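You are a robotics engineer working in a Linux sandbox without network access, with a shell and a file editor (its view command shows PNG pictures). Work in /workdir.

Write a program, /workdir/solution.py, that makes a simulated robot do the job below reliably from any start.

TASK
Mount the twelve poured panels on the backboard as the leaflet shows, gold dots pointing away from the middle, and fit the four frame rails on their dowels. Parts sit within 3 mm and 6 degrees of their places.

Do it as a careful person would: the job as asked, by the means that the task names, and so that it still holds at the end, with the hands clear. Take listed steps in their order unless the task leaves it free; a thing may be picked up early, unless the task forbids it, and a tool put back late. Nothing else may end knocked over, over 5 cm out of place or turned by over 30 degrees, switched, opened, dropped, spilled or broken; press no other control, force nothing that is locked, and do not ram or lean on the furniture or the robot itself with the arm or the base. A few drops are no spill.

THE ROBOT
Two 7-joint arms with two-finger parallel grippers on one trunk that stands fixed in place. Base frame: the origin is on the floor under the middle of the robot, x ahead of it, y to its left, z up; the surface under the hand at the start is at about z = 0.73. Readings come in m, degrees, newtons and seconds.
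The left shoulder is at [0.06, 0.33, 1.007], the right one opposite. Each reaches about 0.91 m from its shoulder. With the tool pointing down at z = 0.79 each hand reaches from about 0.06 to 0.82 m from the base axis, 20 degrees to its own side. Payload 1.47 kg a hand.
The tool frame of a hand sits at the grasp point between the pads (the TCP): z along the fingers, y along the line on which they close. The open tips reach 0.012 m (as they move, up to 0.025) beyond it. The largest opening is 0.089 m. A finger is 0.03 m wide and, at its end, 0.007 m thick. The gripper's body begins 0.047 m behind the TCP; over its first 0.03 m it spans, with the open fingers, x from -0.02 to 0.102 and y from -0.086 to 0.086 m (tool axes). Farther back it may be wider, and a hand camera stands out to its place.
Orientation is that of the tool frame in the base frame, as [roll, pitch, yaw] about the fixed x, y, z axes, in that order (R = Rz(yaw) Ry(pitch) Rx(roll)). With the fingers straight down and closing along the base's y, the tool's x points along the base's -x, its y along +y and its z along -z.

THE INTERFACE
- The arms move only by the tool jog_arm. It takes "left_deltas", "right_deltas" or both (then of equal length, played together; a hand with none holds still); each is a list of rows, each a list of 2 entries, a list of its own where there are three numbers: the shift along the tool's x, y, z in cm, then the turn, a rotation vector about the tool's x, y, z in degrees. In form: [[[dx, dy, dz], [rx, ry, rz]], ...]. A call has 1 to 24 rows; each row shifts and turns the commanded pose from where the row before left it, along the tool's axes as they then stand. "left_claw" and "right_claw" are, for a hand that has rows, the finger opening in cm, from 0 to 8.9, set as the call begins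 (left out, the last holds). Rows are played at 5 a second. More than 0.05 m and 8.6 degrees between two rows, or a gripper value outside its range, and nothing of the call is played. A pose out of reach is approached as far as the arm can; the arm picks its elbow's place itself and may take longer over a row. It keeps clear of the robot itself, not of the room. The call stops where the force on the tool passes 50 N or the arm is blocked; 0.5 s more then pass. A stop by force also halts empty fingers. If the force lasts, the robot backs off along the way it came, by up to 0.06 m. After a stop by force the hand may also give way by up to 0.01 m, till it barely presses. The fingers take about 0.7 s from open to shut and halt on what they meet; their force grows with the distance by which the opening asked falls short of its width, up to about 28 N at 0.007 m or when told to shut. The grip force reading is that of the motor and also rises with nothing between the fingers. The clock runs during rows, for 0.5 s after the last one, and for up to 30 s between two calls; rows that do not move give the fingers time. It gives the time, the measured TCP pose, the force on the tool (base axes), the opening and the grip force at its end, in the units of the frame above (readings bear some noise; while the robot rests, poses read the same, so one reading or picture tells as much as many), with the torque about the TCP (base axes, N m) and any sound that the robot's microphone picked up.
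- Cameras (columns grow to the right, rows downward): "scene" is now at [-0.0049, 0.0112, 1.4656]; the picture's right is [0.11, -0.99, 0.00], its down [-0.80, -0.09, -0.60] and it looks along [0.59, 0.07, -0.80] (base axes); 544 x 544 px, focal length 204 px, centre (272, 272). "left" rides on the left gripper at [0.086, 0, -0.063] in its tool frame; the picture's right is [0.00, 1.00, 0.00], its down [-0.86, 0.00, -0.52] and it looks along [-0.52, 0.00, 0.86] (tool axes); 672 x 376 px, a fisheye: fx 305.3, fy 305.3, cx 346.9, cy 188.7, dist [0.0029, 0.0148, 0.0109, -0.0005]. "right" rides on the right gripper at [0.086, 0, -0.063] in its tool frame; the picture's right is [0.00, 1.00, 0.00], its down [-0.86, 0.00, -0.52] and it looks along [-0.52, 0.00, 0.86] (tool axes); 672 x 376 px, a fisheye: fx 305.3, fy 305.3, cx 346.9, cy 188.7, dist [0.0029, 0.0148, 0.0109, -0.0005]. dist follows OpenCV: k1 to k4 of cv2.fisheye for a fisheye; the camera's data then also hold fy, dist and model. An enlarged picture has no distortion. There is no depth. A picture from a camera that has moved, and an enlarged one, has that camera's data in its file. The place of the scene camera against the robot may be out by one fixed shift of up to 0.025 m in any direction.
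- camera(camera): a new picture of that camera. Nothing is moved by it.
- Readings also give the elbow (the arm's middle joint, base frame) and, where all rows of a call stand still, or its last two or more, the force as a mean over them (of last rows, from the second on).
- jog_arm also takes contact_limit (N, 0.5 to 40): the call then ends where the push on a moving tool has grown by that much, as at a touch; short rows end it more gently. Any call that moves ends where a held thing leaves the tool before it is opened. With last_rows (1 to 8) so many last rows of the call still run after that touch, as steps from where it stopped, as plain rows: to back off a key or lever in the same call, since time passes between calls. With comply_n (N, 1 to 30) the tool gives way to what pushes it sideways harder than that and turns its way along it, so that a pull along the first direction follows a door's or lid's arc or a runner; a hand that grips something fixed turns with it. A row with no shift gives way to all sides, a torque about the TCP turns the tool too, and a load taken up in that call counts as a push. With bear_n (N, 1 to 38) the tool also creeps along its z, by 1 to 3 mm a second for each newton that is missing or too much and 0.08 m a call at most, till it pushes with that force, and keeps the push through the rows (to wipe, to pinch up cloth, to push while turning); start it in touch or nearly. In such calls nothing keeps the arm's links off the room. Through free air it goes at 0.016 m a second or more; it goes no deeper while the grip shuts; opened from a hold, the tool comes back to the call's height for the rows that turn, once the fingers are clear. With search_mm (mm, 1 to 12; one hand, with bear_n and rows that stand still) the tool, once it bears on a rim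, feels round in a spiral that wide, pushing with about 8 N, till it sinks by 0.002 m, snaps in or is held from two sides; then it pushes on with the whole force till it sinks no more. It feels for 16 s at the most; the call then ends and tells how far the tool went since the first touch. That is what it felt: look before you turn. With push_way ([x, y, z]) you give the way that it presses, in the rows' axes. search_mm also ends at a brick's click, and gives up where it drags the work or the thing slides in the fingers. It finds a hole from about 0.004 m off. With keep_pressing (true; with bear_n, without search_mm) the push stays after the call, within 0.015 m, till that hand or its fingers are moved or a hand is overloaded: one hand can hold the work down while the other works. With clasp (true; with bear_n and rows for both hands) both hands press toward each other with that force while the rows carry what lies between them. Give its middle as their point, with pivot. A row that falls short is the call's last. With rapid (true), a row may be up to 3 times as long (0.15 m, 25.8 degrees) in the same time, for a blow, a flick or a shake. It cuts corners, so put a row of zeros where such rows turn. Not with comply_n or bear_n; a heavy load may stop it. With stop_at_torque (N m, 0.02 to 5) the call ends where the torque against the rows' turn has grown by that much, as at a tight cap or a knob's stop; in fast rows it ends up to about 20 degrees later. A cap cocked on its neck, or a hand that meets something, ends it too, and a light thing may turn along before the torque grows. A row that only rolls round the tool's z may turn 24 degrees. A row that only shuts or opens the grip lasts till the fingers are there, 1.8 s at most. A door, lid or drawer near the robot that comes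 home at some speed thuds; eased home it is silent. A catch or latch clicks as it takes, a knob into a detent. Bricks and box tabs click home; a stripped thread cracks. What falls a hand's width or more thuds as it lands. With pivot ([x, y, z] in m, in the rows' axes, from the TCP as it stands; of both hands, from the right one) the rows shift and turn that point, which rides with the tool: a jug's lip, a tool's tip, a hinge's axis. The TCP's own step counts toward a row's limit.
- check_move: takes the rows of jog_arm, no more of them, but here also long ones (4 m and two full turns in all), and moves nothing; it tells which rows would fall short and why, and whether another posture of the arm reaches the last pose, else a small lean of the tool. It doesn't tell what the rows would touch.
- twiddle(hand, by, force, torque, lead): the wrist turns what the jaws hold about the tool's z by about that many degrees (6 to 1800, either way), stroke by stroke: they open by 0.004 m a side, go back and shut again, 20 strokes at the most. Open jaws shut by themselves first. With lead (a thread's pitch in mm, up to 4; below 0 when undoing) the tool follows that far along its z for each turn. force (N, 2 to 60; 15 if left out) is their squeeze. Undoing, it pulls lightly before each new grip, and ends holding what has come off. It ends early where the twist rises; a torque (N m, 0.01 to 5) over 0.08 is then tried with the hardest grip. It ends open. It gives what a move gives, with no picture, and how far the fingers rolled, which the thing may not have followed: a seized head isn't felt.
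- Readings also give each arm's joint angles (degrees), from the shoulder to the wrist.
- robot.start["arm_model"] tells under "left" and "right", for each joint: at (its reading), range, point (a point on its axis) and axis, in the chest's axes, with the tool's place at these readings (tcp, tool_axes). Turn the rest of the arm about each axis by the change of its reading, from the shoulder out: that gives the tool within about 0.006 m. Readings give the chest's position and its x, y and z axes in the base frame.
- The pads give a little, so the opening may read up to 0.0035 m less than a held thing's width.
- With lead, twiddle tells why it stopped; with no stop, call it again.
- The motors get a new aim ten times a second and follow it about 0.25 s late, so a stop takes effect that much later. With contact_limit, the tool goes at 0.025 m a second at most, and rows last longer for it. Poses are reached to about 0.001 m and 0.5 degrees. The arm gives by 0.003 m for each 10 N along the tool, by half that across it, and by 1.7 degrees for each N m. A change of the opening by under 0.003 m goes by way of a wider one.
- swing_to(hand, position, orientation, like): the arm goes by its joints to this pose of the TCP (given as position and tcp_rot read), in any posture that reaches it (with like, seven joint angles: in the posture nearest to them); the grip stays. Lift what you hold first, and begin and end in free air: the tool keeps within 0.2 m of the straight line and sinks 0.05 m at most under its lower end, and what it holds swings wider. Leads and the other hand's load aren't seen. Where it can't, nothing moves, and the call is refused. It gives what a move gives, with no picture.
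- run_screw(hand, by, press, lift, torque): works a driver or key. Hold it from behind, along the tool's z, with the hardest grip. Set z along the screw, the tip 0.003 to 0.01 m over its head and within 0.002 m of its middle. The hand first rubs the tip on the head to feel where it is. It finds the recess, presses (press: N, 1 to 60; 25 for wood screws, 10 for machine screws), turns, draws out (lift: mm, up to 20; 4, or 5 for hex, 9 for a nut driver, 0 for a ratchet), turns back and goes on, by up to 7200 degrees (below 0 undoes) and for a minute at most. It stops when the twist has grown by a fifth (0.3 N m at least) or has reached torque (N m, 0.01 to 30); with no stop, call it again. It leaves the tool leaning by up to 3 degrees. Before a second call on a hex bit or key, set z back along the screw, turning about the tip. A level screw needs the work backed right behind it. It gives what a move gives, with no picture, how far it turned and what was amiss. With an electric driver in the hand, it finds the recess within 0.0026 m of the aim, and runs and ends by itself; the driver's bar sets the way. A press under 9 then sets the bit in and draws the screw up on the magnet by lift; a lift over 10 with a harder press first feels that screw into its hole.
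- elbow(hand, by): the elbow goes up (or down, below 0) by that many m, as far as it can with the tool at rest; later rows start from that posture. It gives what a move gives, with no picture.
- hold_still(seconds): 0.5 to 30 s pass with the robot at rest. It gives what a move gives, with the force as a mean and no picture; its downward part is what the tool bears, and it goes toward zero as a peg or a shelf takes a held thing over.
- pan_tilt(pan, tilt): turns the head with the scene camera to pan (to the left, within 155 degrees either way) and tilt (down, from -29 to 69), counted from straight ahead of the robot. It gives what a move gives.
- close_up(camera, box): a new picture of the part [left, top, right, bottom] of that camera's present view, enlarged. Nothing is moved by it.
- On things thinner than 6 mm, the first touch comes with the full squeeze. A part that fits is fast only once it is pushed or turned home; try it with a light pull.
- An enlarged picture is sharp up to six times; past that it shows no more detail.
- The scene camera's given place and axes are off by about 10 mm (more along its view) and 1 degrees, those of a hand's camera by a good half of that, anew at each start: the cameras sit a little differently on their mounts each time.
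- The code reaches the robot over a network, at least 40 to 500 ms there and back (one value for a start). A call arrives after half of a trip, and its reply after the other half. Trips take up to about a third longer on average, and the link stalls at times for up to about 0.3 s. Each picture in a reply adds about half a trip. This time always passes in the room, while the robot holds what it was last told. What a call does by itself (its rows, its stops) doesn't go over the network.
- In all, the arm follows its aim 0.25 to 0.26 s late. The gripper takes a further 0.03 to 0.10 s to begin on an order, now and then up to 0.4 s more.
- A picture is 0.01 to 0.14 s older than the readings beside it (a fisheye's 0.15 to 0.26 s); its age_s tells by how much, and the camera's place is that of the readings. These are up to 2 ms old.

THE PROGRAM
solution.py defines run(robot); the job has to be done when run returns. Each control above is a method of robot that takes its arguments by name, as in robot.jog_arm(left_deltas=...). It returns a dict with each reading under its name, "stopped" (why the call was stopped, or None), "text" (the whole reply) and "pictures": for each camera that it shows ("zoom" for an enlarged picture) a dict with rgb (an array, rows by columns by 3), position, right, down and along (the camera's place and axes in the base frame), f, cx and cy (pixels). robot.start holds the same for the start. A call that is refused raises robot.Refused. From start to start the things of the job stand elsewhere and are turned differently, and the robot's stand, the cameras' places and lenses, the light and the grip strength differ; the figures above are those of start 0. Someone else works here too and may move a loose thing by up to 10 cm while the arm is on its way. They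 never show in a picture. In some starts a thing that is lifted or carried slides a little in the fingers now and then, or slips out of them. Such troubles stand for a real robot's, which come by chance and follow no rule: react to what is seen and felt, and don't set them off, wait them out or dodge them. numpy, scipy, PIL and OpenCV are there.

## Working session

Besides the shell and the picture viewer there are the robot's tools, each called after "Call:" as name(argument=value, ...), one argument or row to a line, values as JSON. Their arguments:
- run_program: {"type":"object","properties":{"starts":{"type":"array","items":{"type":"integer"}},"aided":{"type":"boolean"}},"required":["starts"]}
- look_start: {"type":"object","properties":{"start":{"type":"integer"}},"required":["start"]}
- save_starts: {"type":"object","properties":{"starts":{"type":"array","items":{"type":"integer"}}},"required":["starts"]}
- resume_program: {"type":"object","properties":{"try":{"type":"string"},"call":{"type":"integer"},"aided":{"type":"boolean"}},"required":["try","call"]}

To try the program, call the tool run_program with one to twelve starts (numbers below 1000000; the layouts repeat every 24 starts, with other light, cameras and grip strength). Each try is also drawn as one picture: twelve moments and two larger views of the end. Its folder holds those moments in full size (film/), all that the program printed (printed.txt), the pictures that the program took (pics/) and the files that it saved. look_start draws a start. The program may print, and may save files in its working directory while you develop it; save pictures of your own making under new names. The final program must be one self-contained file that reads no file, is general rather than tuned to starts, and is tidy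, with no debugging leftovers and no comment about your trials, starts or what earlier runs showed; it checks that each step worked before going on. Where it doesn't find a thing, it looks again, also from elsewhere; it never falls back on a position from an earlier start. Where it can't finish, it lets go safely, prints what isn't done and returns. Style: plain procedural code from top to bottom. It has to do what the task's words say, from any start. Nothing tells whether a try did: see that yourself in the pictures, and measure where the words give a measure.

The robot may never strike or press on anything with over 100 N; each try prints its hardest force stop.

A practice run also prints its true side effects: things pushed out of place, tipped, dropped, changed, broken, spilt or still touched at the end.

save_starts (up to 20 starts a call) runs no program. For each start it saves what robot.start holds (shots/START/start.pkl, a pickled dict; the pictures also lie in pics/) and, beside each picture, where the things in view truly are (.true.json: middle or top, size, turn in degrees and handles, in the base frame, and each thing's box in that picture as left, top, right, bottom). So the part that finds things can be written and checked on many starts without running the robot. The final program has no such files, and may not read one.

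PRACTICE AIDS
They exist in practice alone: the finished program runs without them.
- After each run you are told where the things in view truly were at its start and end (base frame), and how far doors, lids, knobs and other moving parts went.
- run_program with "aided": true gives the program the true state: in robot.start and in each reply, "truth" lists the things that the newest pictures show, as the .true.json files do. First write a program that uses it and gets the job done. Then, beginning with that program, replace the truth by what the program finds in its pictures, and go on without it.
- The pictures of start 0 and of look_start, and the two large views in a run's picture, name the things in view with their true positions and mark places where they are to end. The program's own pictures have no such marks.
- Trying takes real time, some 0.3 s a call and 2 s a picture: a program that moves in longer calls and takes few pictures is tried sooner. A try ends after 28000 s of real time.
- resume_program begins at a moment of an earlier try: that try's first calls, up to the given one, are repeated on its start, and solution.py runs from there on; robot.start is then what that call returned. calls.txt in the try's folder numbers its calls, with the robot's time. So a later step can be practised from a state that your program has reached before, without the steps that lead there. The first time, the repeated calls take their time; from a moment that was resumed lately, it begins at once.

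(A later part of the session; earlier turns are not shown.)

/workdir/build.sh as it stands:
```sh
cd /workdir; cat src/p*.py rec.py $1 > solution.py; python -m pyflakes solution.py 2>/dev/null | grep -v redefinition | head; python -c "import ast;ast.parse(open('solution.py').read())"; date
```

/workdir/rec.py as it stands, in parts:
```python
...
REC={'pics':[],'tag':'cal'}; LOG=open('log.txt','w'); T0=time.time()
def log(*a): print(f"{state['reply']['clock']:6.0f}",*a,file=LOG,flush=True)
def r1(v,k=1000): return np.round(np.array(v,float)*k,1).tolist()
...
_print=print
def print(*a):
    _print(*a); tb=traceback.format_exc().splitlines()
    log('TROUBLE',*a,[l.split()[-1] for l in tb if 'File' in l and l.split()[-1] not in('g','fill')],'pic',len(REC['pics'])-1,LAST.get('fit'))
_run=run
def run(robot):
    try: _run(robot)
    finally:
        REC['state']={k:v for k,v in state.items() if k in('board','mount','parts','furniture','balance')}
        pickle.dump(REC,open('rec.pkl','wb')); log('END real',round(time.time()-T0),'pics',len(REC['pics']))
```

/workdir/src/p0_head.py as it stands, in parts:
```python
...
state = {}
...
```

```bash
cd /workdir && cat src/p0_head.py src/p1_geo.py src/p2_move.py
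```

```text
"""Mounts the twelve poured panels and the four frame rails on the backboard.

Poses are 4 x 4 matrices in the base frame; lengths are in m and angles in degrees.
The board's frame lies on the middle of its top, with x away from the robot and z up.
A part's frame lies in its middle, with z up as it is mounted; a rail runs along its x.
"""
import itertools

import cv2
import numpy as np
from numpy.linalg import inv, norm
from scipy.spatial.transform import Rotation

HANDS = ("left", "right")
OUTWARD = {"left": 1, "right": -1}

# The kit.
PANEL = np.array([0.025, 0.025, 0.008])         # half sizes
PAINT = np.array([0.02475, 0.02475, 0.0])       # a panel's painted face
LONG_RAIL = np.array([0.149, 0.009, 0.014])
SHORT_RAIL = np.array([0.0985, 0.009, 0.014])
BOARD = np.array([0.122, 0.154, 0.005])         # with the battens round it
PITCH = 0.064
CELLS = np.array([(i * PITCH, j * PITCH, 0) for i in (1, 0, -1) for j in (1.5, 0.5, -0.5, -1.5)])
BLOCK = np.array([0.0125, 0.0125, 0.007])        # half widths, and the height of its shoulder
PEG_HEIGHT = 0.012                              # of the blocks and dowels, at most
HOLE_INSET = (0.0385, 0.049)                    # from the ends of a short and of a long rail
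MAT_THICKNESS = 0.011
TABLE_GUESS = 0.73
FRAME = np.array([0.117, 0.149, 0.0])           # round the finished work
SKETCH_SCALE = 0.441                            # of the leaflet's picture from above
SHEET = np.array([0.149, 0.21, 0.03])           # the leaflet on its stand
SHEET_MIDDLE = (0.085, 0.127, -0.03)            # from that picture's middle

# The hand.
OPEN = 0.089
FINGER_HALF_WIDTH = 0.015
HOVER = 0.065
RELEASE = 0.005                                 # by how much the fingers open to let go
STRETCH_MARGIN = 0.006
ROLLS = np.array([0, 8, -8, 16, -16, 24, -24])
REGRIP_COST = 3.0

# Seeing.
FACE_STEP = 0.001
HOLE_DARKNESS = 0.1
LOOSE = np.array([0.01, 0.01, 0.01, 0.25, 0.25, 0.25])    # how far a pose may be out, in m and radians

state = {}


class Trouble(Exception):
    """A step didn't work; the message says which."""


class Blocked(Trouble):
    """Something stands where nothing was seen."""


# ---------------------------------------------------------------- geometry

def shift(x=0.0, y=0.0, z=0.0):
    pose = np.eye(4)
    pose[:3, 3] = x, y, z
    return pose


def twist(six):
    """The pose with this shift and this rotation vector (radians)."""
    pose = shift(*six[:3])
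    pose[:3, :3] = cv2.Rodrigues(np.array(six[3:], float))[0]
    return pose


def turn(axis, degrees):
    return twist(np.radians(degrees) * np.eye(6)[3 + "xyz".index(axis)])


def six_of(pose):
    return np.r_[pose[:3, 3], Rotation.from_matrix(pose[:3, :3]).as_rotvec()]


def apart(a, b):
    """Distance and angle between two poses."""
    six = six_of(inv(a) @ b)
    return norm(six[:3]), np.degrees(norm(six[3:]))


def moved_to(pose, position):
    return shift(*(position - pose[:3, 3])) @ pose


def apply(pose, points):
    return np.asarray(points) @ pose[:3, :3].T + pose[:3, 3]


def tilt_of(pose):
    return np.degrees(np.arccos(np.clip(pose[2, 2], -1, 1)))


def corners(half):
    return np.array(list(itertools.product((-1, 1), repeat=3))) * half


def box_points(low, high, step):
    """Points all over the faces of a box."""
    ticks = [np.linspace(a, b, 2 + int(abs(b - a) / step)) for a, b in zip(low, high)]
    points = np.stack(np.meshgrid(*ticks), -1).reshape(-1, 3)
    return points[(np.isclose(points, low) | np.isclose(points, high)).any(1)]


def gap(points, boxes):
    """Least distance from the points to the boxes (pose, half size); negative inside one."""
    middle = (points.min(0) + points.max(0)) / 2
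    radius = norm(points - middle, axis=1).max()
    least = 0.05
    for pose, half in boxes:
        if (np.abs((middle - pose[:3, 3]) @ pose[:3, :3]) - half).max() - radius < least:
            out = np.abs((points - pose[:3, 3]) @ pose[:3, :3]) - half
            least = min(least, (norm(np.maximum(out, 0), axis=1) + np.minimum(out.max(1), 0)).min())
    return least


DOWN = turn("y", 180)


# ---------------------------------------------------------------- the arms' geometry

def learn_arms(start):
    chest = shift(*start["chest position"])
    chest[:3, :3] = np.array(start["chest axes"]).T
    for hand in HANDS:
        model = start["arm_model"][hand]
        axes = np.array(model["axis"]) @ chest[:3, :3].T
        axes /= norm(axes, axis=1)[:, None]
        points = apply(chest, model["point"])
        tip = shift(*model["tcp"])
        tip[:3, :3] = Rotation.from_matrix(np.array(model["tool_axes"]).T).as_matrix()
        tip = chest @ tip
        wrist = apply(inv(tip), points[4])
        state[hand] = {
            "at": np.array(model["at"]), "range": np.array(model["range"]), "axes": axes,
            "points": points, "tip": tip, "cross": np.cross(np.eye(3), axes[:, None]),
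            "shoulder": points[1], "wrist back": -wrist[2], "wrist out": norm(wrist[:2]),
            "length": norm(points[3] - points[1]) + norm(points[4] - points[3]), "load": None}


def forward(hand, angles):
    """The tool's pose, and each joint's point and axis, at these joint angles."""
    arm = state[hand]
    change = np.radians(angles - arm["at"])[:, None, None]
    turns = np.eye(3) + np.sin(change) * arm["cross"] + (1 - np.cos(change)) * arm["cross"] @ arm["cross"]
    pose, points, axes = np.eye(4), np.empty((7, 3)), np.empty((7, 3))
    for k in range(7):
        points[k], axes[k] = apply(pose, arm["points"][k]), pose[:3, :3] @ arm["axes"][k]
        pose[:3, :3] = pose[:3, :3] @ turns[k]
        pose[:3, 3] = points[k] - pose[:3, :3] @ arm["points"][k]
    return pose @ arm["tip"], points, axes


def spare_reach(hand, poses):
    """How much longer the arm could stretch at these tool poses."""
    arm = state[hand]
    way = poses[..., :3, 2]
    line = poses[..., :3, 3] - arm["wrist back"] * way - arm["shoulder"]
    along = (line * way).sum(-1)
    across = norm(line - along[..., None] * way, axis=-1) - arm["wrist out"]
    return arm["length"] - STRETCH_MARGIN - np.hypot(along, across)


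def posture(hand, pose, like=None):
    """Joint angles for a tool pose, with the elbow up and never out to the side; or None."""
    if spare_reach(hand, pose) < 0:
        return None
    arm, side = state[hand], OUTWARD[hand]
    line = pose[:3, 3] - arm["wrist back"] * pose[:3, 2] - arm["shoulder"]
    margin = 8 if like is None else -0.5
    if like is None:
        far = np.hypot(line[0], line[1])
        like = np.array([np.degrees(np.arctan2(line[1], line[0])) * arm["axes"][0, 2],
                         150 * (far - 0.42), 0, 200 - 180 * far, 0, 60, 0])
        now, _, axes = forward(hand, like)
        like[6] = np.degrees(np.arctan2(np.cross(now[:3, 0], pose[:3, 0]) @ axes[6], now[:3, 0] @ pose[:3, 0]))
    angles = like.copy()
    elbow_limit = max(side * arm["shoulder"][1] + 0.005, side * (arm["shoulder"][1] + 0.6 * line[1]))
    for _ in range(40):
        now, points, axes = forward(hand, angles)
        excess = max(0.0, side * points[3, 1] - elbow_limit)
        error = np.r_[pose[:3, 3] - now[:3, 3], 0.3 * cv2.Rodrigues(pose[:3, :3] @ now[:3, :3].T)[0].ravel(),
                      0.004 * np.radians(like[2] - angles[2]), -0.1 * excess]
        slope = np.zeros((8, 7))
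        slope[:3], slope[3:6], slope[6, 2] = np.cross(axes, now[:3, 3] - points).T, 0.3 * axes.T, 0.004
        slope[7, :3] = 0.1 * side * np.cross(axes[:3], points[3] - points[:3])[:, 1] * (excess > 0)
        step = np.degrees(np.linalg.solve(slope.T @ slope + 1e-5 * np.eye(7), slope.T @ error))
        angles += step * min(1.0, 20 / (np.abs(step).max() + 1e-9))
        if np.abs(step).max() < 0.3:
            break
    angles[6] = (angles[6] + 180) % 360 - 180
    in_range = np.all(angles > arm["range"][:, 0] + margin) and np.all(angles < arm["range"][:, 1] - margin)
    return angles if norm(error[:6]) < 0.003 and in_range and angles[5] > 15 and angles[3] > 25 else None


def tip_reach(opening):
    """How far the fingertips stand beyond the TCP at this opening."""
    return np.sqrt(0.055 ** 2 - (opening / 2 - 0.009) ** 2) - 0.030


def finger_points(opening):
    key = ("fingers", round(opening, 3))
    if key not in state:
        inner, tip = opening / 2, tip_reach(opening)
        finger = np.vstack([
            box_points((-FINGER_HALF_WIDTH, inner, tip - 0.02), (FINGER_HALF_WIDTH, inner + 0.007, tip), 0.004),
            box_points((-FINGER_HALF_WIDTH, inner, tip - 0.04), (FINGER_HALF_WIDTH, inner + 0.012, tip - 0.02), 0.01),
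            box_points((-0.012, inner, -0.047), (0.012, inner + 0.042, tip - 0.045), 0.012)])
        state[key] = np.vstack([finger, finger * (1, -1, 1)])
    return state[key]


BODY_POINTS = np.vstack([box_points((-0.02, -0.05, -0.077), (0.02, 0.05, -0.047), 0.02),
                         box_points((0.04, -0.03, -0.12), (0.104, 0.03, -0.047), 0.02),
                         box_points((-0.042, -0.056, -0.16), (0.042, 0.056, -0.07), 0.03),
                         box_points((-0.055, -0.055, -0.3), (0.055, 0.055, -0.16), 0.04)])


def parked(hand):
    """Where a hand waits, ahead of its shoulder."""
    return shift(*state[hand]["shoulder"] + (0.25, 0, -0.03)) @ turn("z", 90 * OUTWARD[hand]) @ DOWN


def other_hand(hand):
    return HANDS[1 - HANDS.index(hand)]


def part_boxes(but=None):
    return [(part["pose"], part["half"]) for part in state["parts"] if part is not but and part["pose"] is not None]


def obstacles(hand, but=None):
    """All that is known to be in a hand's way, as boxes; the other hand counts as parked unless it holds a part."""
    other = other_hand(hand)
    if state[other]["load"]:
        part, held = state[other]["load"]
        beside = [(tool(other) @ shift(0.025, 0, -0.14), np.array([0.08, 0.06, 0.16])), (tool(other) @ held, part["half"])]
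    else:
        beside = [(shift(*parked(other)[:3, 3] + (-0.1, 0, 0.16)), np.array([0.18, 0.12, 0.2]))]
    return list(state["furniture"].values()) + state["felt"] + part_boxes(but) + beside


def room_for_hand(pose, opening, boxes):
    """The fingers' clearance at a pose; the hand's body has to keep 6 mm more."""
    return min(gap(apply(pose, finger_points(opening)), boxes), gap(apply(pose, BODY_POINTS), boxes) - 0.006)


def leg(hand, start, goal, start_angles=None):
    """Tool poses with their postures along a straight line, turning as the joints allow; or None."""
    first = posture(hand, start) if start_angles is None else start_angles
    last = posture(hand, goal)
    if first is None or last is None:
        return None
    count = int(max(apart(start, goal)[0] / 0.04, np.abs(last - first).max() / 15)) + 1
    steps = []
    for share in np.arange(1, count) / count:
        like = first + share * (last - first)
        pose = moved_to(forward(hand, like)[0], start[:3, 3] + share * (goal - start)[:3, 3])
        steps.append((pose, posture(hand, pose, like)))
    steps.append((goal, last))
    before = first
    for _, angles in steps:
        if angles is None or np.abs(angles - before).max() > 100:
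            return None
        before = angles
    return steps


def route(hand, start, goal, opening, load=None, start_angles=None):
    """The lowest clear way between two tool poses; load is (part, its pose in the tool's frame)."""
    part, held = load or (None, None)
    boxes = obstacles(hand, but=part)
    carried = apply(held, box_points(-part["half"], part["half"], 0.012)) if load else None

    def room(pose):
        free = room_for_hand(pose, opening, boxes)
        return min(free, gap(apply(pose, carried), boxes)) if load else free

    needed = min(0.012, room(start) - 0.002, room(goal) - 0.002)
    lane = state["board"][0, 3] - 0.06
    for rise, back in itertools.product((0, 0.03, 0.07, 0.12, 0.18), (1.0, lane, lane - 0.08)):
        height = min(start[2, 3], goal[2, 3]) + rise
        stops = [start] + [moved_to(end, np.array([min(end[0, 3], back), end[1, 3], max(end[2, 3], height)]))
                           for end in (start, goal)] + [goal]
        steps, here, angles = [], start, start_angles
        for stop in stops[1:]:
            if stop is goal or min(np.abs(stop - here).max(), np.abs(stop - goal).max()) > 1e-6:
                more = leg(hand, here, stop, angles)
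                if more is None or any(room(pose) < needed for pose, _ in more):
                    break
                steps.append(more)
                here, angles = more[-1]
        else:
            return steps
    return None


# ---------------------------------------------------------------- moving

def call(name, **arguments):
    state["reply"] = getattr(state["robot"], name)(**arguments)
    return state["reply"]


def reading(hand, name):
    return np.array(state["reply"][f"{hand}_{name}"], float)


def tool(hand):
    pose = shift(*reading(hand, "position"))
    pose[:3, :3] = Rotation.from_euler("xyz", reading(hand, "tcp_rot"), degrees=True).as_matrix()
    return pose


def jog(hand, goal, step=0.02, opening=None, **options):
    """Moves the tool straight to a pose; returns why the move was stopped, or None."""
    start = tool(hand)
    distance, angle = apart(start, goal)
    count = int(max(distance / step, angle / 5)) + 1
    spin = six_of(inv(start) @ goal)[3:] / count
    rows = []
    for k in range(count):
        axes = (start @ twist(np.r_[0, 0, 0, k * spin]))[:3, :3]
        rows.append([(100 * (goal - start)[:3, 3] @ axes / count).tolist(), np.degrees(spin).tolist()])
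    if "contact_limit" not in options:
        rows.append([[0, 0, 0], [0, 0, 0]])
    if opening is not None:
        options[f"{hand}_claw"] = 100 * min(opening, OPEN)
    for first in range(0, len(rows), 24):
        stopped = call("jog_arm", **{f"{hand}_deltas": rows[first:first + 24]}, **options)["stopped"]
        if stopped:
            return stopped
    return None


def set_fingers(hand, opening):
    """Opens or shuts the fingers with the tool at rest; returns the opening that they come to."""
    call("jog_arm", **{f"{hand}_deltas": [[[0, 0, 0], [0, 0, 0]]] * 6, f"{hand}_claw": 100 * min(opening, OPEN)})
    return float(reading(hand, "width"))


def swing(hand, pose, angles):
    try:
        stopped = call("swing_to", hand=hand, position=pose[:3, 3].tolist(), like=angles.tolist(),
                       orientation=Rotation.from_matrix(pose[:3, :3]).as_euler("xyz", degrees=True).tolist())["stopped"]
    except state["robot"].Refused:
        stopped = jog(hand, pose)
    if stopped:
        raise Trouble(f"the {hand} hand was stopped: {stopped}")


def on_course(hand, angles, steps):
    """Whether one swing to the last of these steps keeps the tool and the elbow to those before it."""
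    for k, (pose, wanted) in enumerate(steps[:-1]):
        passing, points, _ = forward(hand, angles + (steps[-1][1] - angles) * (k + 1) / len(steps))
        if apart(passing, pose)[0] > 0.008 or OUTWARD[hand] * (points - forward(hand, wanted)[1])[3, 1] > 0.012:
            return False
    return True


def follow(hand, legs):
    """Goes along a route in swings that are short enough to keep to it."""
    for steps in legs:
        while steps:
            count = 1
            while count < len(steps) and on_course(hand, reading(hand, "joint angles"), steps[:count + 1]):
                count += 1
            swing(hand, *steps[count - 1])
            steps = steps[count:]


def route_from_here(hand, goal):
    return route(hand, tool(hand), goal, float(reading(hand, "width")), state[hand]["load"],
                 reading(hand, "joint angles"))


def travel(hand, goal):
    legs = route_from_here(hand, goal)
    if legs is None:
        raise Trouble(f"the {hand} hand finds no clear way")
    follow(hand, legs)


def park(hand):
    if apart(tool(hand), parked(hand))[0] > 0.01:
        travel(hand, parked(hand))


def work_with(hand):
    """Gets the other hand out of this one's way."""
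    park(other_hand(hand))


# ---------------------------------------------------------------- pictures

def camera_pose(picture):
    pose = shift(*picture["position"])
    pose[:3, :3] = Rotation.from_matrix(np.column_stack([picture[key] for key in ("right", "down", "along")])).as_matrix()
    return pose


def learn_cameras(start):
    state["lens"] = dict(start["pictures"])
    state["balance"] = {camera: np.ones(3) for camera in start["pictures"]}
    state["mount"] = {hand: inv(tool(hand)) @ camera_pose(start["pictures"][hand]) for hand in HANDS}


def project(picture, points):
    """Pixel (column, row) of points in the base frame."""
    x, y, z = np.moveaxis(apply(inv(picture["pose"]), points), -1, 0)
    if picture.get("model") == "fisheye":
        radius = np.hypot(x, y) + 1e-12
        angle = np.arctan2(radius, z)
        scale = angle * np.polyval(np.r_[picture["dist"][::-1], 1], angle ** 2) / radius
    else:
        scale = 1 / np.maximum(z, 1e-6)
    return np.stack([picture["cx"] - 0.5 + picture["f"] * scale * x,
                     picture["cy"] - 0.5 + picture["f"] * scale * y], -1)


def sample(image, pixels):
    """An image's values at pixels; NaN outside it."""
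    pixels = np.clip(pixels, -1e4, 1e4).astype(np.float32)
    grid = pixels.reshape(-1, pixels.shape[-2], 2)
    values = cv2.remap(image, grid, None, cv2.INTER_LINEAR, borderValue=(np.nan,) * 4)
    return values.reshape(pixels.shape[:-1] + image.shape[2:])


def plane_points(pose, half_x, half_y, step):
    """A grid of points on a pose's x-y plane, laid out as seen from above with x up."""
    xs, ys = (step * np.arange(int(half / step), -int(half / step) - 1, -1) for half in (half_x, half_y))
    return apply(pose, np.stack(np.broadcast_arrays(xs[:, None], ys[None, :], 0.0), -1))


def smoothed(picture, point, blur):
    """The picture in balanced colours, smoothed over about blur metres at a point."""
    width = blur * picture["f"] / norm(point - picture["pose"][:3, 3])
    level = int(round(2 * np.log2(max(0.5, width))))
    if level not in picture["smooth"]:
        balanced = picture["rgb"] * state["balance"][picture["camera"]].astype(np.float32)
        picture["smooth"][level] = cv2.GaussianBlur(balanced, (0, 0), 2 ** (level / 2))
    return picture["smooth"][level]


def colours_at(picture, points, blur=0.0):
    return sample(smoothed(picture, points.reshape(-1, 3)[::7].mean(0), blur), project(picture, points))


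def placed(picture, camera, pose):
    """A picture along with its camera's name and pose."""
    return dict(picture, camera=camera, pose=pose, smooth={})


def snap(hand, points):
    """An enlarged picture of the part of a hand camera's view that holds these points."""
    pose = tool(hand) @ state["mount"][hand]
    size = np.array(state["lens"][hand]["rgb"].shape[1::-1])
    pixels = project(placed(state["lens"][hand], hand, pose), points)
    low = np.clip(pixels.min(0), 0, size - 40)
    high = np.clip(pixels.max(0), low + 40, size)
    reply = state["robot"].close_up(camera=hand, box=np.r_[low, high].round().astype(int).tolist())
    return dict(placed(reply["pictures"]["zoom"], hand, pose), base=tool(hand))


def in_plain_view(hand, poses, points):
    """For each tool pose, whether the hand's camera sees all the points clear of the fingers."""
    local = np.einsum("nji,nkj->nki", poses[:, :3, :3], points - poses[:, None, :3, 3])
    pixels = project(placed(state["lens"][hand], hand, state["mount"][hand]), local)
    return np.all((pixels > (110, 8)) & (pixels < (585, 236)), axis=(1, 2))


def go_to_see(hand, points, distance, preference=lambda poses: 0.0):
    """Brings a hand's camera to where it sees the points from about this distance; False if it can't."""
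    middle, here = points.mean(0), tool(hand)
    spots = [middle + distance * far * (turn("z", azimuth) @ turn("y", slant))[:3, 2]
             for far in (1.0, 1.2) for slant in (0, 12, 24, 36, 48) for azimuth in range(0, 360, 30 if slant else 360)]
    ways = np.array([turn("z", yaw) @ DOWN @ turn("y", lean) for yaw in range(0, 360, 30) for lean in (-12, 0, 12, 24, 36)])
    poses = np.repeat(ways[None], len(spots), 0)
    poses[:, :, :3, 3] = np.array(spots)[:, None] - ways[:, :3, :3] @ state["mount"][hand][:3, 3]
    poses = np.concatenate([poses.reshape(-1, 4, 4), here[None]])
    sight = (poses @ state["mount"][hand])[:, :3, 3] - middle
    length = norm(sight, axis=1)
    cost = (np.arccos(sight[:, 2] / length) ** 2 + 2 * np.abs(np.log(length / distance)) + 1 + poses[:, 2, 2]
            + 0.3 * norm(poses[:, :3, 3] - here[:3, 3], axis=1) + 0.04 * norm(poses[:, :3, 0] - here[:3, 0], axis=1)
            + preference(poses))
    cost[-1] -= 0.1
    usable = in_plain_view(hand, poses, points) & (spare_reach(hand, poses) > 0.015)
    for index in sorted(np.flatnonzero(usable), key=lambda index: cost[index])[:150]:
        pose = poses[index]
        if index == len(poses) - 1:
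            return True
        if room_for_hand(pose, OPEN, obstacles(hand)) > 0.03 and posture(hand, pose) is not None:
            legs = route_from_here(hand, pose)
            if legs:
                work_with(hand)
                follow(hand, legs)
                return True
    return False


def look(hand, points, distance, preference=lambda poses: 0.0):
    """A picture of the points with a hand's camera, or None if it can't be brought to see them."""
    if not go_to_see(hand, points, distance, preference):
        return None
    set_fingers(hand, OPEN)
    return snap(hand, points)


def nearer_first(point):
    return sorted(HANDS, key=lambda hand: norm(point - state[hand]["shoulder"]))



# ---------------------------------------------------------------- fitting edges

def cut_up(edges, length):
    """Short pieces of edges (pairs of points), clear of their ends, and the edge that each is from."""
    pieces, sources = [], []
    for k, (first, last) in enumerate(edges):
        span = norm(last - first)
        count = int(np.clip(span / length, 2, 14))
        stops = first + np.linspace(0.002, span - 0.002, count + 1)[:, None] * (last - first) / span
        pieces += list(zip(stops, stops[1:]))
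        sources += [k] * count
    return np.array(pieces), np.array(sources)


def rim(half, height):
    """The four edges of a level rectangle, clockwise as seen from above."""
    points = np.array([(1, 1, 0), (1, -1, 0), (-1, -1, 0), (-1, 1, 0)]) * half + (0, 0, height)
    return np.stack([points, np.roll(points, -1, 0)], 1)


def find_edges(picture, pieces, reach, weigh=None):
    """Where a picture shows pieces of edges, within reach: pixels, normals and how clearly (0 to 1).

    A normal points to the left of its piece. weigh(right, left) rates the colours on the two sides of an edge.
    """
    ends = project(picture, pieces)
    middle, way = ends.mean(1), ends[:, 1] - ends[:, 0]
    normal = way[:, ::-1] * (1, -1) / norm(way, axis=1)[:, None]
    ticks = np.linspace(-1.3, 1.3, 53)
    span = reach * picture["f"] / norm(pieces.mean(1) - picture["pose"][:3, 3], axis=1)
    width = np.maximum(span, 10)
    grid = (middle[:, None, None] + (width[:, None] * ticks)[..., None, None] * normal[:, None, None]
            + np.linspace(-0.5, 0.5, 9)[:, None] * way[:, None, None])
    profile = sample(smoothed(picture, pieces.mean((0, 1)), reach / 16), grid).mean(2)
    right, left = profile[:, :-10], profile[:, 10:]
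    slope = np.nan_to_num(norm(profile[:, 6:-4] - profile[:, 4:-6], axis=-1))
    contrast = np.nan_to_num(norm(left - right, axis=-1) / (norm(left + right, axis=-1) + 60))
    rating = np.nan_to_num(weigh(right, left)) if weigh else np.ones_like(slope)
    before, here, after = slope[:, :-2], slope[:, 1:-1], slope[:, 2:]
    nearness = 1 - 0.5 * (ticks[6:-6] * (width / span)[:, None]) ** 2
    merit = (here > before) * (here >= after) * here * rating[:, 1:-1] * nearness
    best = np.arange(len(pieces)), merit.argmax(1)
    offset = ticks[6:-6][best[1]] + 0.025 * ((after - before) / np.maximum(2 * here - before - after, 1e-6))[best]
    clear = (merit[best] > 0) * (np.minimum(1, contrast / 0.05) * rating)[:, 1:-1][best]
    return middle + (np.clip(offset, -1, 1) * width)[:, None] * normal, normal, clear


def edge_errors(picture, points, found):
    """How far points lie from the edges found for them, in mm across the line of sight."""
    pixels, normal, _ = found
    size = 1000 * norm(points - picture["pose"][:3, 3], axis=1) / picture["f"]
    return ((project(picture, points) - pixels) * normal).sum(1) * size


def solve(misfit, values, rounds=8, robust=True):
    """Least squares for errors and values that should both be small; errors well over 1 lose their weight."""
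    for k in range(rounds):
        errors = misfit(values)
        slopes = np.column_stack([(misfit(values + change) - errors) / 0.01 for change in 0.01 * np.eye(len(values))])
        weighted = slopes.T * (1 + errors ** 2) ** (-robust * (0.5 if k < 3 else 1.0))
        values = values - np.linalg.solve(weighted @ slopes + np.eye(len(values)), weighted @ errors + values)
    return values


def fit_pose(sightings, guess, spread, start, tolerance=0.25):
    """The pose near a guess that best suits sightings (picture, points in its frame, edges found)."""
    def misfit(scaled):
        pose = guess @ twist(scaled * spread)
        return np.concatenate([edge_errors(picture, apply(pose, points), found) * found[2] / tolerance
                               for picture, points, found in sightings])

    return guess @ twist(solve(misfit, six_of(inv(guess) @ start) / spread) * spread)
```

```bash
cd /workdir && python - <<'E'
s=open('rec.py').read()
s=s.replace('''def log(*a): print(f"{state['reply']['clock']:6.0f}",*a,file=LOG,flush=True)''','''def log(*a): LOG.write(f"{state['reply']['clock']:6.0f} "+' '.join(str(x) for x in a)+'\\n'); LOG.flush()''')
s=s.replace('''    try: _run(robot)
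    finally:''','''    try: _run(robot)
    except Exception: log('CRASH',traceback.format_exc()); _print('CRASH')
    finally:''')
open('rec.py','w').write(s)
E
sh build.sh; cat src/p4_plan.py src/p5_hand.py
```

```text
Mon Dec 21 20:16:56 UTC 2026


# ---------------------------------------------------------------- planning grips

def is_panel(part):
    return part["half"] is PANEL


def side_of(pose):
    """By how many degrees a part is rolled about its x, to the nearest side; 0 if it lies as it is mounted."""
    return 90 * int(round(np.arctan2(pose[2, 1], pose[2, 2]) / (np.pi / 2))) % 360


def grip_width(part, held):
    """A part's width between the pads, at this pose in the tool's frame."""
    return 2 * part["half"][np.abs(held[1, :3]).argmax()]


def end_in_view(hand, part, held):
    """Whether a hand's camera sees an end of the rail that it holds."""
    end = apply(held, [(np.sign(held[0, 0]) * part["half"][0], 0, 0)])
    return in_plain_view(hand, np.eye(4)[None], end)[0]


def top_grip(half, offset, depth, lean=0):
    """The tool's pose in a box's frame as it grips this deep from the top; the camera stands toward -x."""
    dip = FINGER_HALF_WIDTH * np.sin(np.radians(lean))
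    return shift(offset - dip, 0, half[2] - depth + abs(dip)) @ DOWN @ turn("y", lean) @ shift(z=-tip_reach(2 * half[1]))


def grip_choices(part, side):
    """Ways to hold a part that lies on a side: their costs, the tool poses in the part's frame, and these rolled."""
    key = "grips", part["half"][0], side
    if key not in state:
        half = np.abs(turn("x", side)[:3, :3]) @ part["half"]
        leans = (0, 10, -10, 20, -20, 30, 40, 50)
        if is_panel(part):
            spins, offsets, depths = (0, 90, 180, 270), (0, -0.007, 0.007), (0.013, 0.010, 0.007)
        else:
            spins, depths = (0, 180), (0.020, 0.015, 0.010) if side % 180 == 0 else (0.014, 0.009, 0.005)
            offsets = np.r_[np.arange(0, half[0] - 0.02, 0.025), -np.arange(0.025, half[0] - 0.02, 0.025)]
            offsets = offsets[offsets < -0.02] if side else offsets
        costs, grips, rolled = [], [], []
        for spin, lean, offset, depth in itertools.product(spins, leans, offsets, depths):
            grip = top_grip(half, offset, depth, lean)
            blind = not is_panel(part) and not all(end_in_view(hand, part, inv(grip)) for hand in HANDS)
            costs.append((lean / 25) ** 2 + abs(lean) / 40 + (depths[0] - depth) * 150
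                         + 4 * (offset / half[0]) ** 2 + 2 * blind)
            way = turn("x", -side) @ turn("z", spin)
            grips.append(way @ grip)
            rolled.append([way @ turn("x", roll) @ grip for roll in ROLLS])
        state[key] = np.array(costs), np.array(grips), np.array(rolled)
    return state[key]


def reach_cost(hand, poses):
    spare = spare_reach(hand, poses)
    return np.where(spare > 0.001, 40 * np.maximum(0, 0.025 - spare), np.inf)


def move_costs(part, part_pose, goals):
    """The tool poses for taking a part, by grip and roll, and the cost by hand, grip, roll and goal.

    A roll is a slant between the pads and the part's sides, which the closing fingers square up.
    """
    costs, grips, rolled = grip_choices(part, side_of(part_pose))
    takes = part_pose @ rolled
    puts = np.array([goal for _, goal in goals]) @ grips[:, None]
    fixed = (costs[:, None, None] + ((ROLLS / 10) ** 2 + np.abs(ROLLS) / 10)[:, None]
             + np.array([cost for cost, _ in goals]))
    return takes, np.array([fixed + reach_cost(hand, takes)[:, :, None] + reach_cost(hand, puts)[:, None]
                            for hand in HANDS])


def above(pose, part_pose, part):
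    """The tool pose from which a part is let down to part_pose, or to which it is lifted from there."""
    lowest = apply(part_pose, corners(part["half"]))[:, 2].min()
    return shift(z=max(0.02, state["board"][2, 3] + 0.042 - lowest)) @ pose


def hover_pose(pose):
    return pose @ shift(z=-HOVER)


def try_take(hand, part, part_pose, pose):
    """(extra cost, opening) if the hand can come in, grip and lift at this tool pose; else None."""
    boxes, held = obstacles(hand, but=part), inv(pose) @ part_pose
    width = 2 * np.abs(apply(held, corners(part["half"]))[:, 1]).max()
    best = None
    for play in (0.007, 0.005, 0.003):
        opening = min(OPEN, width + 2 * play)
        free = min(room_for_hand(pose, opening, boxes), room_for_hand(pose, grip_width(part, held), boxes))
        if free > 0.0012 and gap(apply(pose, BODY_POINTS), [(part_pose, part["half"])]) > 0.008:
            free = min([free] + [room_for_hand(pose @ shift(z=-back), opening, boxes) for back in (0.015, 0.03, HOVER)])
            cost = (0.007 - play) * 150 + max(0, 0.0025 - free) * 600
            if free > 0.0012 and (best is None or cost < best[0]):
                best = cost, opening
            if free > 0.0025:
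                break
    if best and all(posture(hand, stop) is not None for stop in (pose, hover_pose(pose), above(pose, part_pose, part))):
        return best
    return None


def can_set_down(hand, part, goal, held, margin):
    """Whether the hand can bring a part to a goal, let go and draw back, with this much clearance."""
    pose, boxes = goal @ inv(held), obstacles(hand, but=part)
    stops = (pose, above(pose, goal, part), pose @ shift(z=-0.015), pose @ shift(z=-0.03), hover_pose(pose))
    return (all(room_for_hand(stop, grip_width(part, held) + RELEASE, boxes) > margin for stop in stops)
            and not overlaps(goal, part["half"] + 0.003, part_boxes(but=part))
            and all(posture(hand, stop) is not None for stop in (stops[0], stops[1], stops[-1])))


def plan_move(part, part_pose, goals, limit=np.inf, takes_tried=None):
    """The cheapest way to bring a part to one of the goals (cost, pose) in one grip; or None."""
    takes, costs = move_costs(part, part_pose, goals)
    grips = grip_choices(part, side_of(part_pose))[1]
    takes_tried = {} if takes_tried is None else takes_tried
    best, puts_tried, routes_tried = None, {}, set()
    for index in np.argsort(costs, axis=None):
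        h, g, r, k = np.unravel_index(index, costs.shape)
        hand, take, goal, cost = HANDS[h], takes[g, r], goals[k][1], costs[h, g, r, k]
        if cost >= limit or len(routes_tried) > 10:
            break
        if puts_tried.get((h, g, k)) is False:
            continue
        if (h, g, r) not in takes_tried:
            takes_tried[h, g, r] = try_take(hand, part, part_pose, take)
        if takes_tried[h, g, r] is None or cost + takes_tried[h, g, r][0] >= limit:
            continue
        held = inv(grips[g])
        if (h, g, k) not in puts_tried:
            puts_tried[h, g, k] = can_set_down(hand, part, goal, held, 0.0015)
        kind = h, k, tuple(np.round(grips[g][:3, 0], 1))
        if not puts_tried[h, g, k] or kind in routes_tried:
            continue
        if route(hand, above(take, part_pose, part), above(goal @ grips[g], goal, part),
                 grip_width(part, held), (part, held)):
            best = {"cost": cost + takes_tried[h, g, r][0], "hand": hand, "held": held, "take": take,
                    "goal": goal, "opening": takes_tried[h, g, r][1], "then": "rest"}
            limit = best["cost"] - 0.2
        else:
            routes_tried.add(kind)
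    return best


def seats(part, place):
    """The goals (cost, pose) for mounting a part; a rail may go on either way round, and a little aslant."""
    if is_panel(part):
        return [(0.0, place)]
    mouth = shift(z=-part["half"][2])
    return [(abs(slant) * 0.8, place @ mouth @ turn("x", slant) @ inv(mouth) @ turn("z", spin))
            for spin in (0, 180) for slant in (0, 4, -4, 8, -8, 12, -12, 16, -16)]


def resting_places(part, side):
    """Free places where a part can lie on a side for a moment, as (cost, pose)."""
    mat, mat_half = state["furniture"]["mat"]
    boxes = part_boxes(but=part) + [state["furniture"]["board"]]
    outline = box_points(-part["half"], part["half"], 0.015)
    places = []
    for spin in (0, 90):
        way = turn("z", spin) @ turn("x", side)
        extent = np.abs(apply(way, corners(part["half"]))).max(0)
        span = mat_half - extent - 0.004
        for x, y in itertools.product(np.linspace(-span[0], span[0], 12), np.linspace(-span[1], span[1], 29)):
            pose = mat @ shift(x, y, mat_half[2] + extent[2]) @ way
            apart_enough = all(norm((pose - other)[:2, 3]) > 0.05 or apart(pose, other)[1] > 45 for _, other in places)
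            if apart_enough and gap(apply(pose, outline), boxes) > 0.014:
                places += [(0.0, pose), (0.0, pose @ inv(way) @ turn("z", 180) @ way)]
    if is_panel(part) and side == 0:
        for cell in CELLS:
            pose = state["board"] @ shift(*cell) @ shift(z=PANEL[2])
            if gap(apply(pose, outline), part_boxes(but=part)) > 0.01:
                places += [(2.0, pose @ turn("z", spin)) for spin in (0, 90, 180, 270)]
    return places


def meeting_point():
    """Where the hands meet, in the air before the middle of the board."""
    return shift(state["board"][0, 3] - 0.1, 0, state["board"][2, 3] + 0.11)


def plan_part(part, goals):
    """The next move toward the goals: straight there, by way of a resting place, or to be turned over; or None."""
    side = side_of(part["pose"])
    if side:
        plan = plan_move(part, part["pose"], [(0, meeting_point() @ turn("z", spin) @ turn("x", side)) for spin in (0, 180)])
        return plan and dict(plan, then="turn over")
    takes_tried = {}
    best = plan_move(part, part["pose"], goals, takes_tried=takes_tried)
    limit = best["cost"] - REGRIP_COST if best else np.inf
    best = best and dict(best, then="mount")
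    if limit <= move_costs(part, part["pose"], [(0, part["pose"])])[1].min():
        return best
    rests = [(move_costs(part, part["pose"], [(cost, rest)])[1].min() + move_costs(part, rest, goals)[1].min()
              + 3 * apart(rest, goals[0][1])[0], cost, rest) for cost, rest in resting_places(part, 0)]
    for tried, (bound, cost, rest) in enumerate(sorted(rests, key=lambda entry: entry[0])):
        if bound >= limit or tried > (10 if best else 40):
            break
        first = plan_move(part, part["pose"], [(cost, rest)], limit, takes_tried)
        second = first and plan_move(part, rest, goals, limit - first["cost"])
        if second:
            best, limit = first, first["cost"] + second["cost"] - 0.5
    return best


# ---------------------------------------------------------------- handling the parts

def feel_to(hand, goal, step=0.004, limit=5):
    """Moves gently to a pose; returns whether something stopped the tool."""
    for _ in range(4):
        if jog(hand, goal, step, contact_limit=limit):
            return True
        distance, angle = apart(tool(hand), goal)
        if distance < 0.0005 and angle < 0.3:
            break
    return False


def glide(hand, goal):
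    """Goes a short way through free air."""
    angles = posture(hand, goal, reading(hand, "joint angles"))
    if angles is None:
        raise Trouble(f"the {hand} hand doesn't reach there")
    swing(hand, goal, angles)


def back_off(hand):
    """Draws a hand back along its fingers, as far as it hovers."""
    stopped = jog(hand, hover_pose(tool(hand)), 0.01)
    if stopped:
        raise Trouble(f"the {hand} hand was stopped: {stopped}")


def see_again(part, hand):
    """Measures a part from where a hand hovers over it; it counts as lost if it isn't there."""
    last, half = part["pose"], part["half"]
    if is_panel(part):
        picture = snap(hand, apply(last, corners(half + 0.025)))
        pose, face, edges = fit_panel(picture, part, last)
        there = face > 0.3 and edges > 0.5 and face + edges > 1.2 and is_best_match(picture, part, pose)
    else:
        picture = snap(hand, apply(tool(hand), corners(np.array([0.08, 0.06, 0.02])) + (0, 0, HOVER)))
        pose, sides, _ = fit_rail([picture], half, last, LOOSE / 20, 0.005)
        there = sides > 0.35 and apart(pose, last)[0] < 0.005 and apart(pose, last)[1] < 3
    if not there:
        lose(part, last[:3, 3])
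        raise Trouble("it isn't where it was")
    part["pose"] = pose


def still_holds(hand):
    return abs(reading(hand, "width") - grip_width(*state[hand]["load"])) < 0.004


def check_load(hand):
    """Measures how far a part has slid and turned between the pads; returns its pose in the tool's frame."""
    part, held = state[hand]["load"]
    if not still_holds(hand):
        raise Trouble("it has slipped out")
    half, across = part["half"], np.abs(held[1, :3]).round()
    spread = np.r_[0.005 - 0.0048 * across, 0.002 + 0.1 * across]
    picture = snap(hand, apply(tool(hand), [(0.1, 0, 0), (-0.04, 0, 0), (0.02, 0.05, 0), (0.02, -0.05, 0)]))
    fits = []
    for slid, tipped in ((0, 0), (0.007, 0), (-0.007, 0), (0, 12), (0, -12)):
        guess = tool(hand) @ shift(x=slid) @ turn("y", tipped) @ held
        if is_panel(part):
            pose, face, edges = fit_panel(picture, part, guess, spread)
            fits.append(((face + edges) / 1.6 * (face > 0.25), pose))
        else:
            pose, sides, end = fit_rail([picture], half, guess, spread, 0.006)
            fits.append(((sides + (end if end_in_view(hand, part, held) else sides)) / 1.6, pose))
        if fits[-1][0] > 0.85:
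            break
    score, pose = max(fits, key=lambda fit: fit[0])
    if score < 0.55:
        raise Trouble("it doesn't lie in the fingers as it should")
    state[hand]["load"] = part, inv(tool(hand)) @ pose
    return state[hand]["load"][1]


def close_on(hand, part, held):
    """Shuts the fingers on a part that is to lie at this pose in the tool's frame."""
    state[hand]["load"] = part, held
    set_fingers(hand, 0)
    if not still_holds(hand):
        raise Trouble("the fingers didn't close on it")


def note_obstacle(hand):
    """Keeps in mind that there is something under one of the fingertips."""
    opening = float(reading(hand, "width"))
    for side in (1, -1):
        state["felt"].append((tool(hand) @ shift(0, side * (opening / 2 + 0.0035), tip_reach(opening) + 0.005),
                              np.array([FINGER_HALF_WIDTH, 0.0035, 0.005])))


def come_to(part, plan):
    """Hovers over a part and looks at it; returns the plan as it then stands, or None if a new one is needed."""
    hand, expected = plan["hand"], part["pose"]
    work_with(hand)
    travel(hand, hover_pose(plan["take"]))
    set_fingers(hand, max(plan["opening"], 0.06))
    see_again(part, hand)
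    take = part["pose"] @ inv(expected) @ plan["take"]
    room = try_take(hand, part, part["pose"], take)
    return dict(plan, take=take, opening=room[1]) if room and apart(expected, part["pose"])[0] < 0.012 else None


def pick_up(part, plan):
    hand, take = plan["hand"], plan["take"]
    set_fingers(hand, plan["opening"])
    glide(hand, take @ shift(z=-0.035))
    if feel_to(hand, take) and apart(tool(hand), take)[0] > 0.003:
        note_obstacle(hand)
        back_off(hand)
        raise Blocked("a finger met something on the way down")
    lifted = above(tool(hand), part["pose"], part)
    part["taken from"] = part["pose"]
    lose(part, part["pose"][:3, 3])
    close_on(hand, part, plan["held"])
    if jog(hand, lifted, 0.008):
        raise Trouble("it didn't come up in the fingers")
    check_load(hand)
    state["felt"] = []


def short_of(hand, goal):
    """How far the held part's middle is above its goal."""
    return (tool(hand) @ state[hand]["load"][1] - goal)[2, 3]


def release(hand):
    """Opens the fingers a little and draws them back."""
    state[hand]["load"] = None
    set_fingers(hand, reading(hand, "width") + RELEASE)
    back_off(hand)
    set_fingers(hand, OPEN)


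def let_go(hand):
    part, held = state[hand]["load"]
    part["pose"] = tool(hand) @ held
    release(hand)


def carry(hand, goal):
    """Brings the held part over a goal."""
    part, held = state[hand]["load"]
    if not can_set_down(hand, part, goal, held, -0.001):
        raise Trouble("it can't be set down as it is held")
    travel(hand, above(goal @ inv(held), goal, part))


def set_down(hand, goal):
    """Lays the held part down at a free place."""
    carry(hand, goal)
    feel_to(hand, shift(z=-0.004) @ goal @ inv(check_load(hand)), 0.003, 4)
    if short_of(hand, goal) > 0.006:
        jog(hand, shift(z=0.03) @ tool(hand), 0.008)
        raise Blocked("something is in the way where it was to lie")
    let_go(hand)


def put_away(hand):
    """Lays a held part down on the mat, else where it was taken, else right where it is."""
    part, held = state[hand]["load"]
    here, side = tool(hand) @ held, side_of(DOWN @ held)
    places = sorted((place for _, place in resting_places(part, side)),
                    key=lambda place: apart(here, place)[0] + apart(here, place)[1] / 500)
    places += [lying(part["half"], part["taken from"] @ turn("z", spin), side) for spin in (0, 180)]
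    for place in itertools.islice((place for place in places if can_set_down(hand, part, place, held, 0.002)), 4):
        try:
            set_down(hand, place)
            return
        except Trouble:
            if not still_holds(hand):
                raise
    here = tool(hand) @ held
    feel_to(hand, shift(z=ground_under(here[:3, 3]) - here[2, 3]) @ tool(hand), 0.003, 4)
    let_go(hand)


def press_down(hand, force, **options):
    """Bears straight down with this force."""
    call("jog_arm", **{f"{hand}_deltas": [[[0, 0, 0], [0, 0, 0]]] * 6}, bear_n=force,
         push_way=(-tool(hand)[2, :3]).tolist(), **options)


def seat(hand, goal, aside):
    """Sets the held part on its pegs, coming down a little aside of them."""
    part = state[hand]["load"][0]
    over = shift(z=PEG_HEIGHT + 0.003) @ goal
    carry(hand, shift(*aside) @ goal)
    for attempt in range(3):
        met = feel_to(hand, shift(*aside) @ over @ inv(check_load(hand)))
        held = check_load(hand)
        if not met and not feel_to(hand, over @ inv(held), 0.002):
            feel_to(hand, shift(z=-0.003) @ goal @ inv(held), 0.0015, 6)
            press_down(hand, 12, comply_n=3)
            if short_of(hand, goal) > 0.003 and attempt:
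                press_down(hand, 12, search_mm=5)
            if short_of(hand, goal) < 0.003:
                let_go(hand)
                return
        jog(hand, above(tool(hand), tool(hand) @ held, part), 0.008)
        glide(hand, above(shift(*aside) @ goal @ inv(check_load(hand)), goal, part))
    raise Trouble("it doesn't go on its pegs")


def meetings(giver, part, held):
    """Poses of a part in the air, between the hands, at which its top faces the hand that is to take it."""
    if side_of(DOWN @ held) % 180:
        ways = [turn("z", spin) @ turn("x", roll) for spin in (0, 180) for roll in (45, -45)]
    else:
        ways = [turn("y", pitch + 45 * is_panel(part)) @ turn("x", 90 * OUTWARD[giver]) for pitch in (0, 180)]
    for x, z, way in itertools.product((0, -0.04, 0.04), (0, 0.04, 0.08), ways):
        if max(OUTWARD[giver] * way[1, 2], OUTWARD[giver] * (way @ inv(held))[1, 2]) < -0.3:
            yield meeting_point() @ shift(x, 0, z) @ way


def hand_over(giver):
    """Passes a part that was taken lying on a side to the other hand, which grips it from its top."""
    taker, (part, held) = other_hand(giver), state[giver]["load"]
    half = part["half"]
    if is_panel(part):
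        grip = turn("z", 90 + 90 * round(np.degrees(np.arctan2(held[1, 0], held[1, 1])) / 90)) @ top_grip(half, 0, 0.013)
    else:
        grip = turn("z", 180 * (held[0, 0] < 0)) @ top_grip(half, -max(0.04, half[0] - 0.075), 0.018)
    boxes = list(state["furniture"].values()) + part_boxes()
    for meeting in meetings(giver, part, held):
        stops = (giver, meeting @ inv(held)), (taker, meeting @ grip), (taker, hover_pose(meeting @ grip))
        clear = all(room_for_hand(stop, OPEN, boxes) > 0.015 and posture(hand, stop) is not None for hand, stop in stops)
        legs = clear and route_from_here(*stops[0])
        if legs:
            break
    else:
        raise Trouble("the hands can't meet to turn it over")
    follow(giver, legs)
    take = tool(giver) @ check_load(giver) @ grip
    travel(taker, hover_pose(take))
    set_fingers(taker, 2 * half[1] + 0.016)
    if feel_to(taker, take):
        back_off(taker)
        raise Trouble("the other hand met something as it came for it")
    close_on(taker, part, inv(grip))
    release(giver)
    park(giver)
    check_load(taker)
    return taker


def recover():
    """Leaves both hands empty and clear of the work."""
    for hand in sorted(HANDS, key=lambda hand: bool(state[hand]["load"] and still_holds(hand))):
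        if state[hand]["load"] and still_holds(hand):
            work_with(hand)
            put_away(hand)
        elif state[hand]["load"]:
            lose(state[hand]["load"][0], tool(hand)[:3, 3])
            release(hand)
        elif tool(hand)[2, 3] < state["board"][2, 3] + 0.05:
            back_off(hand)
```

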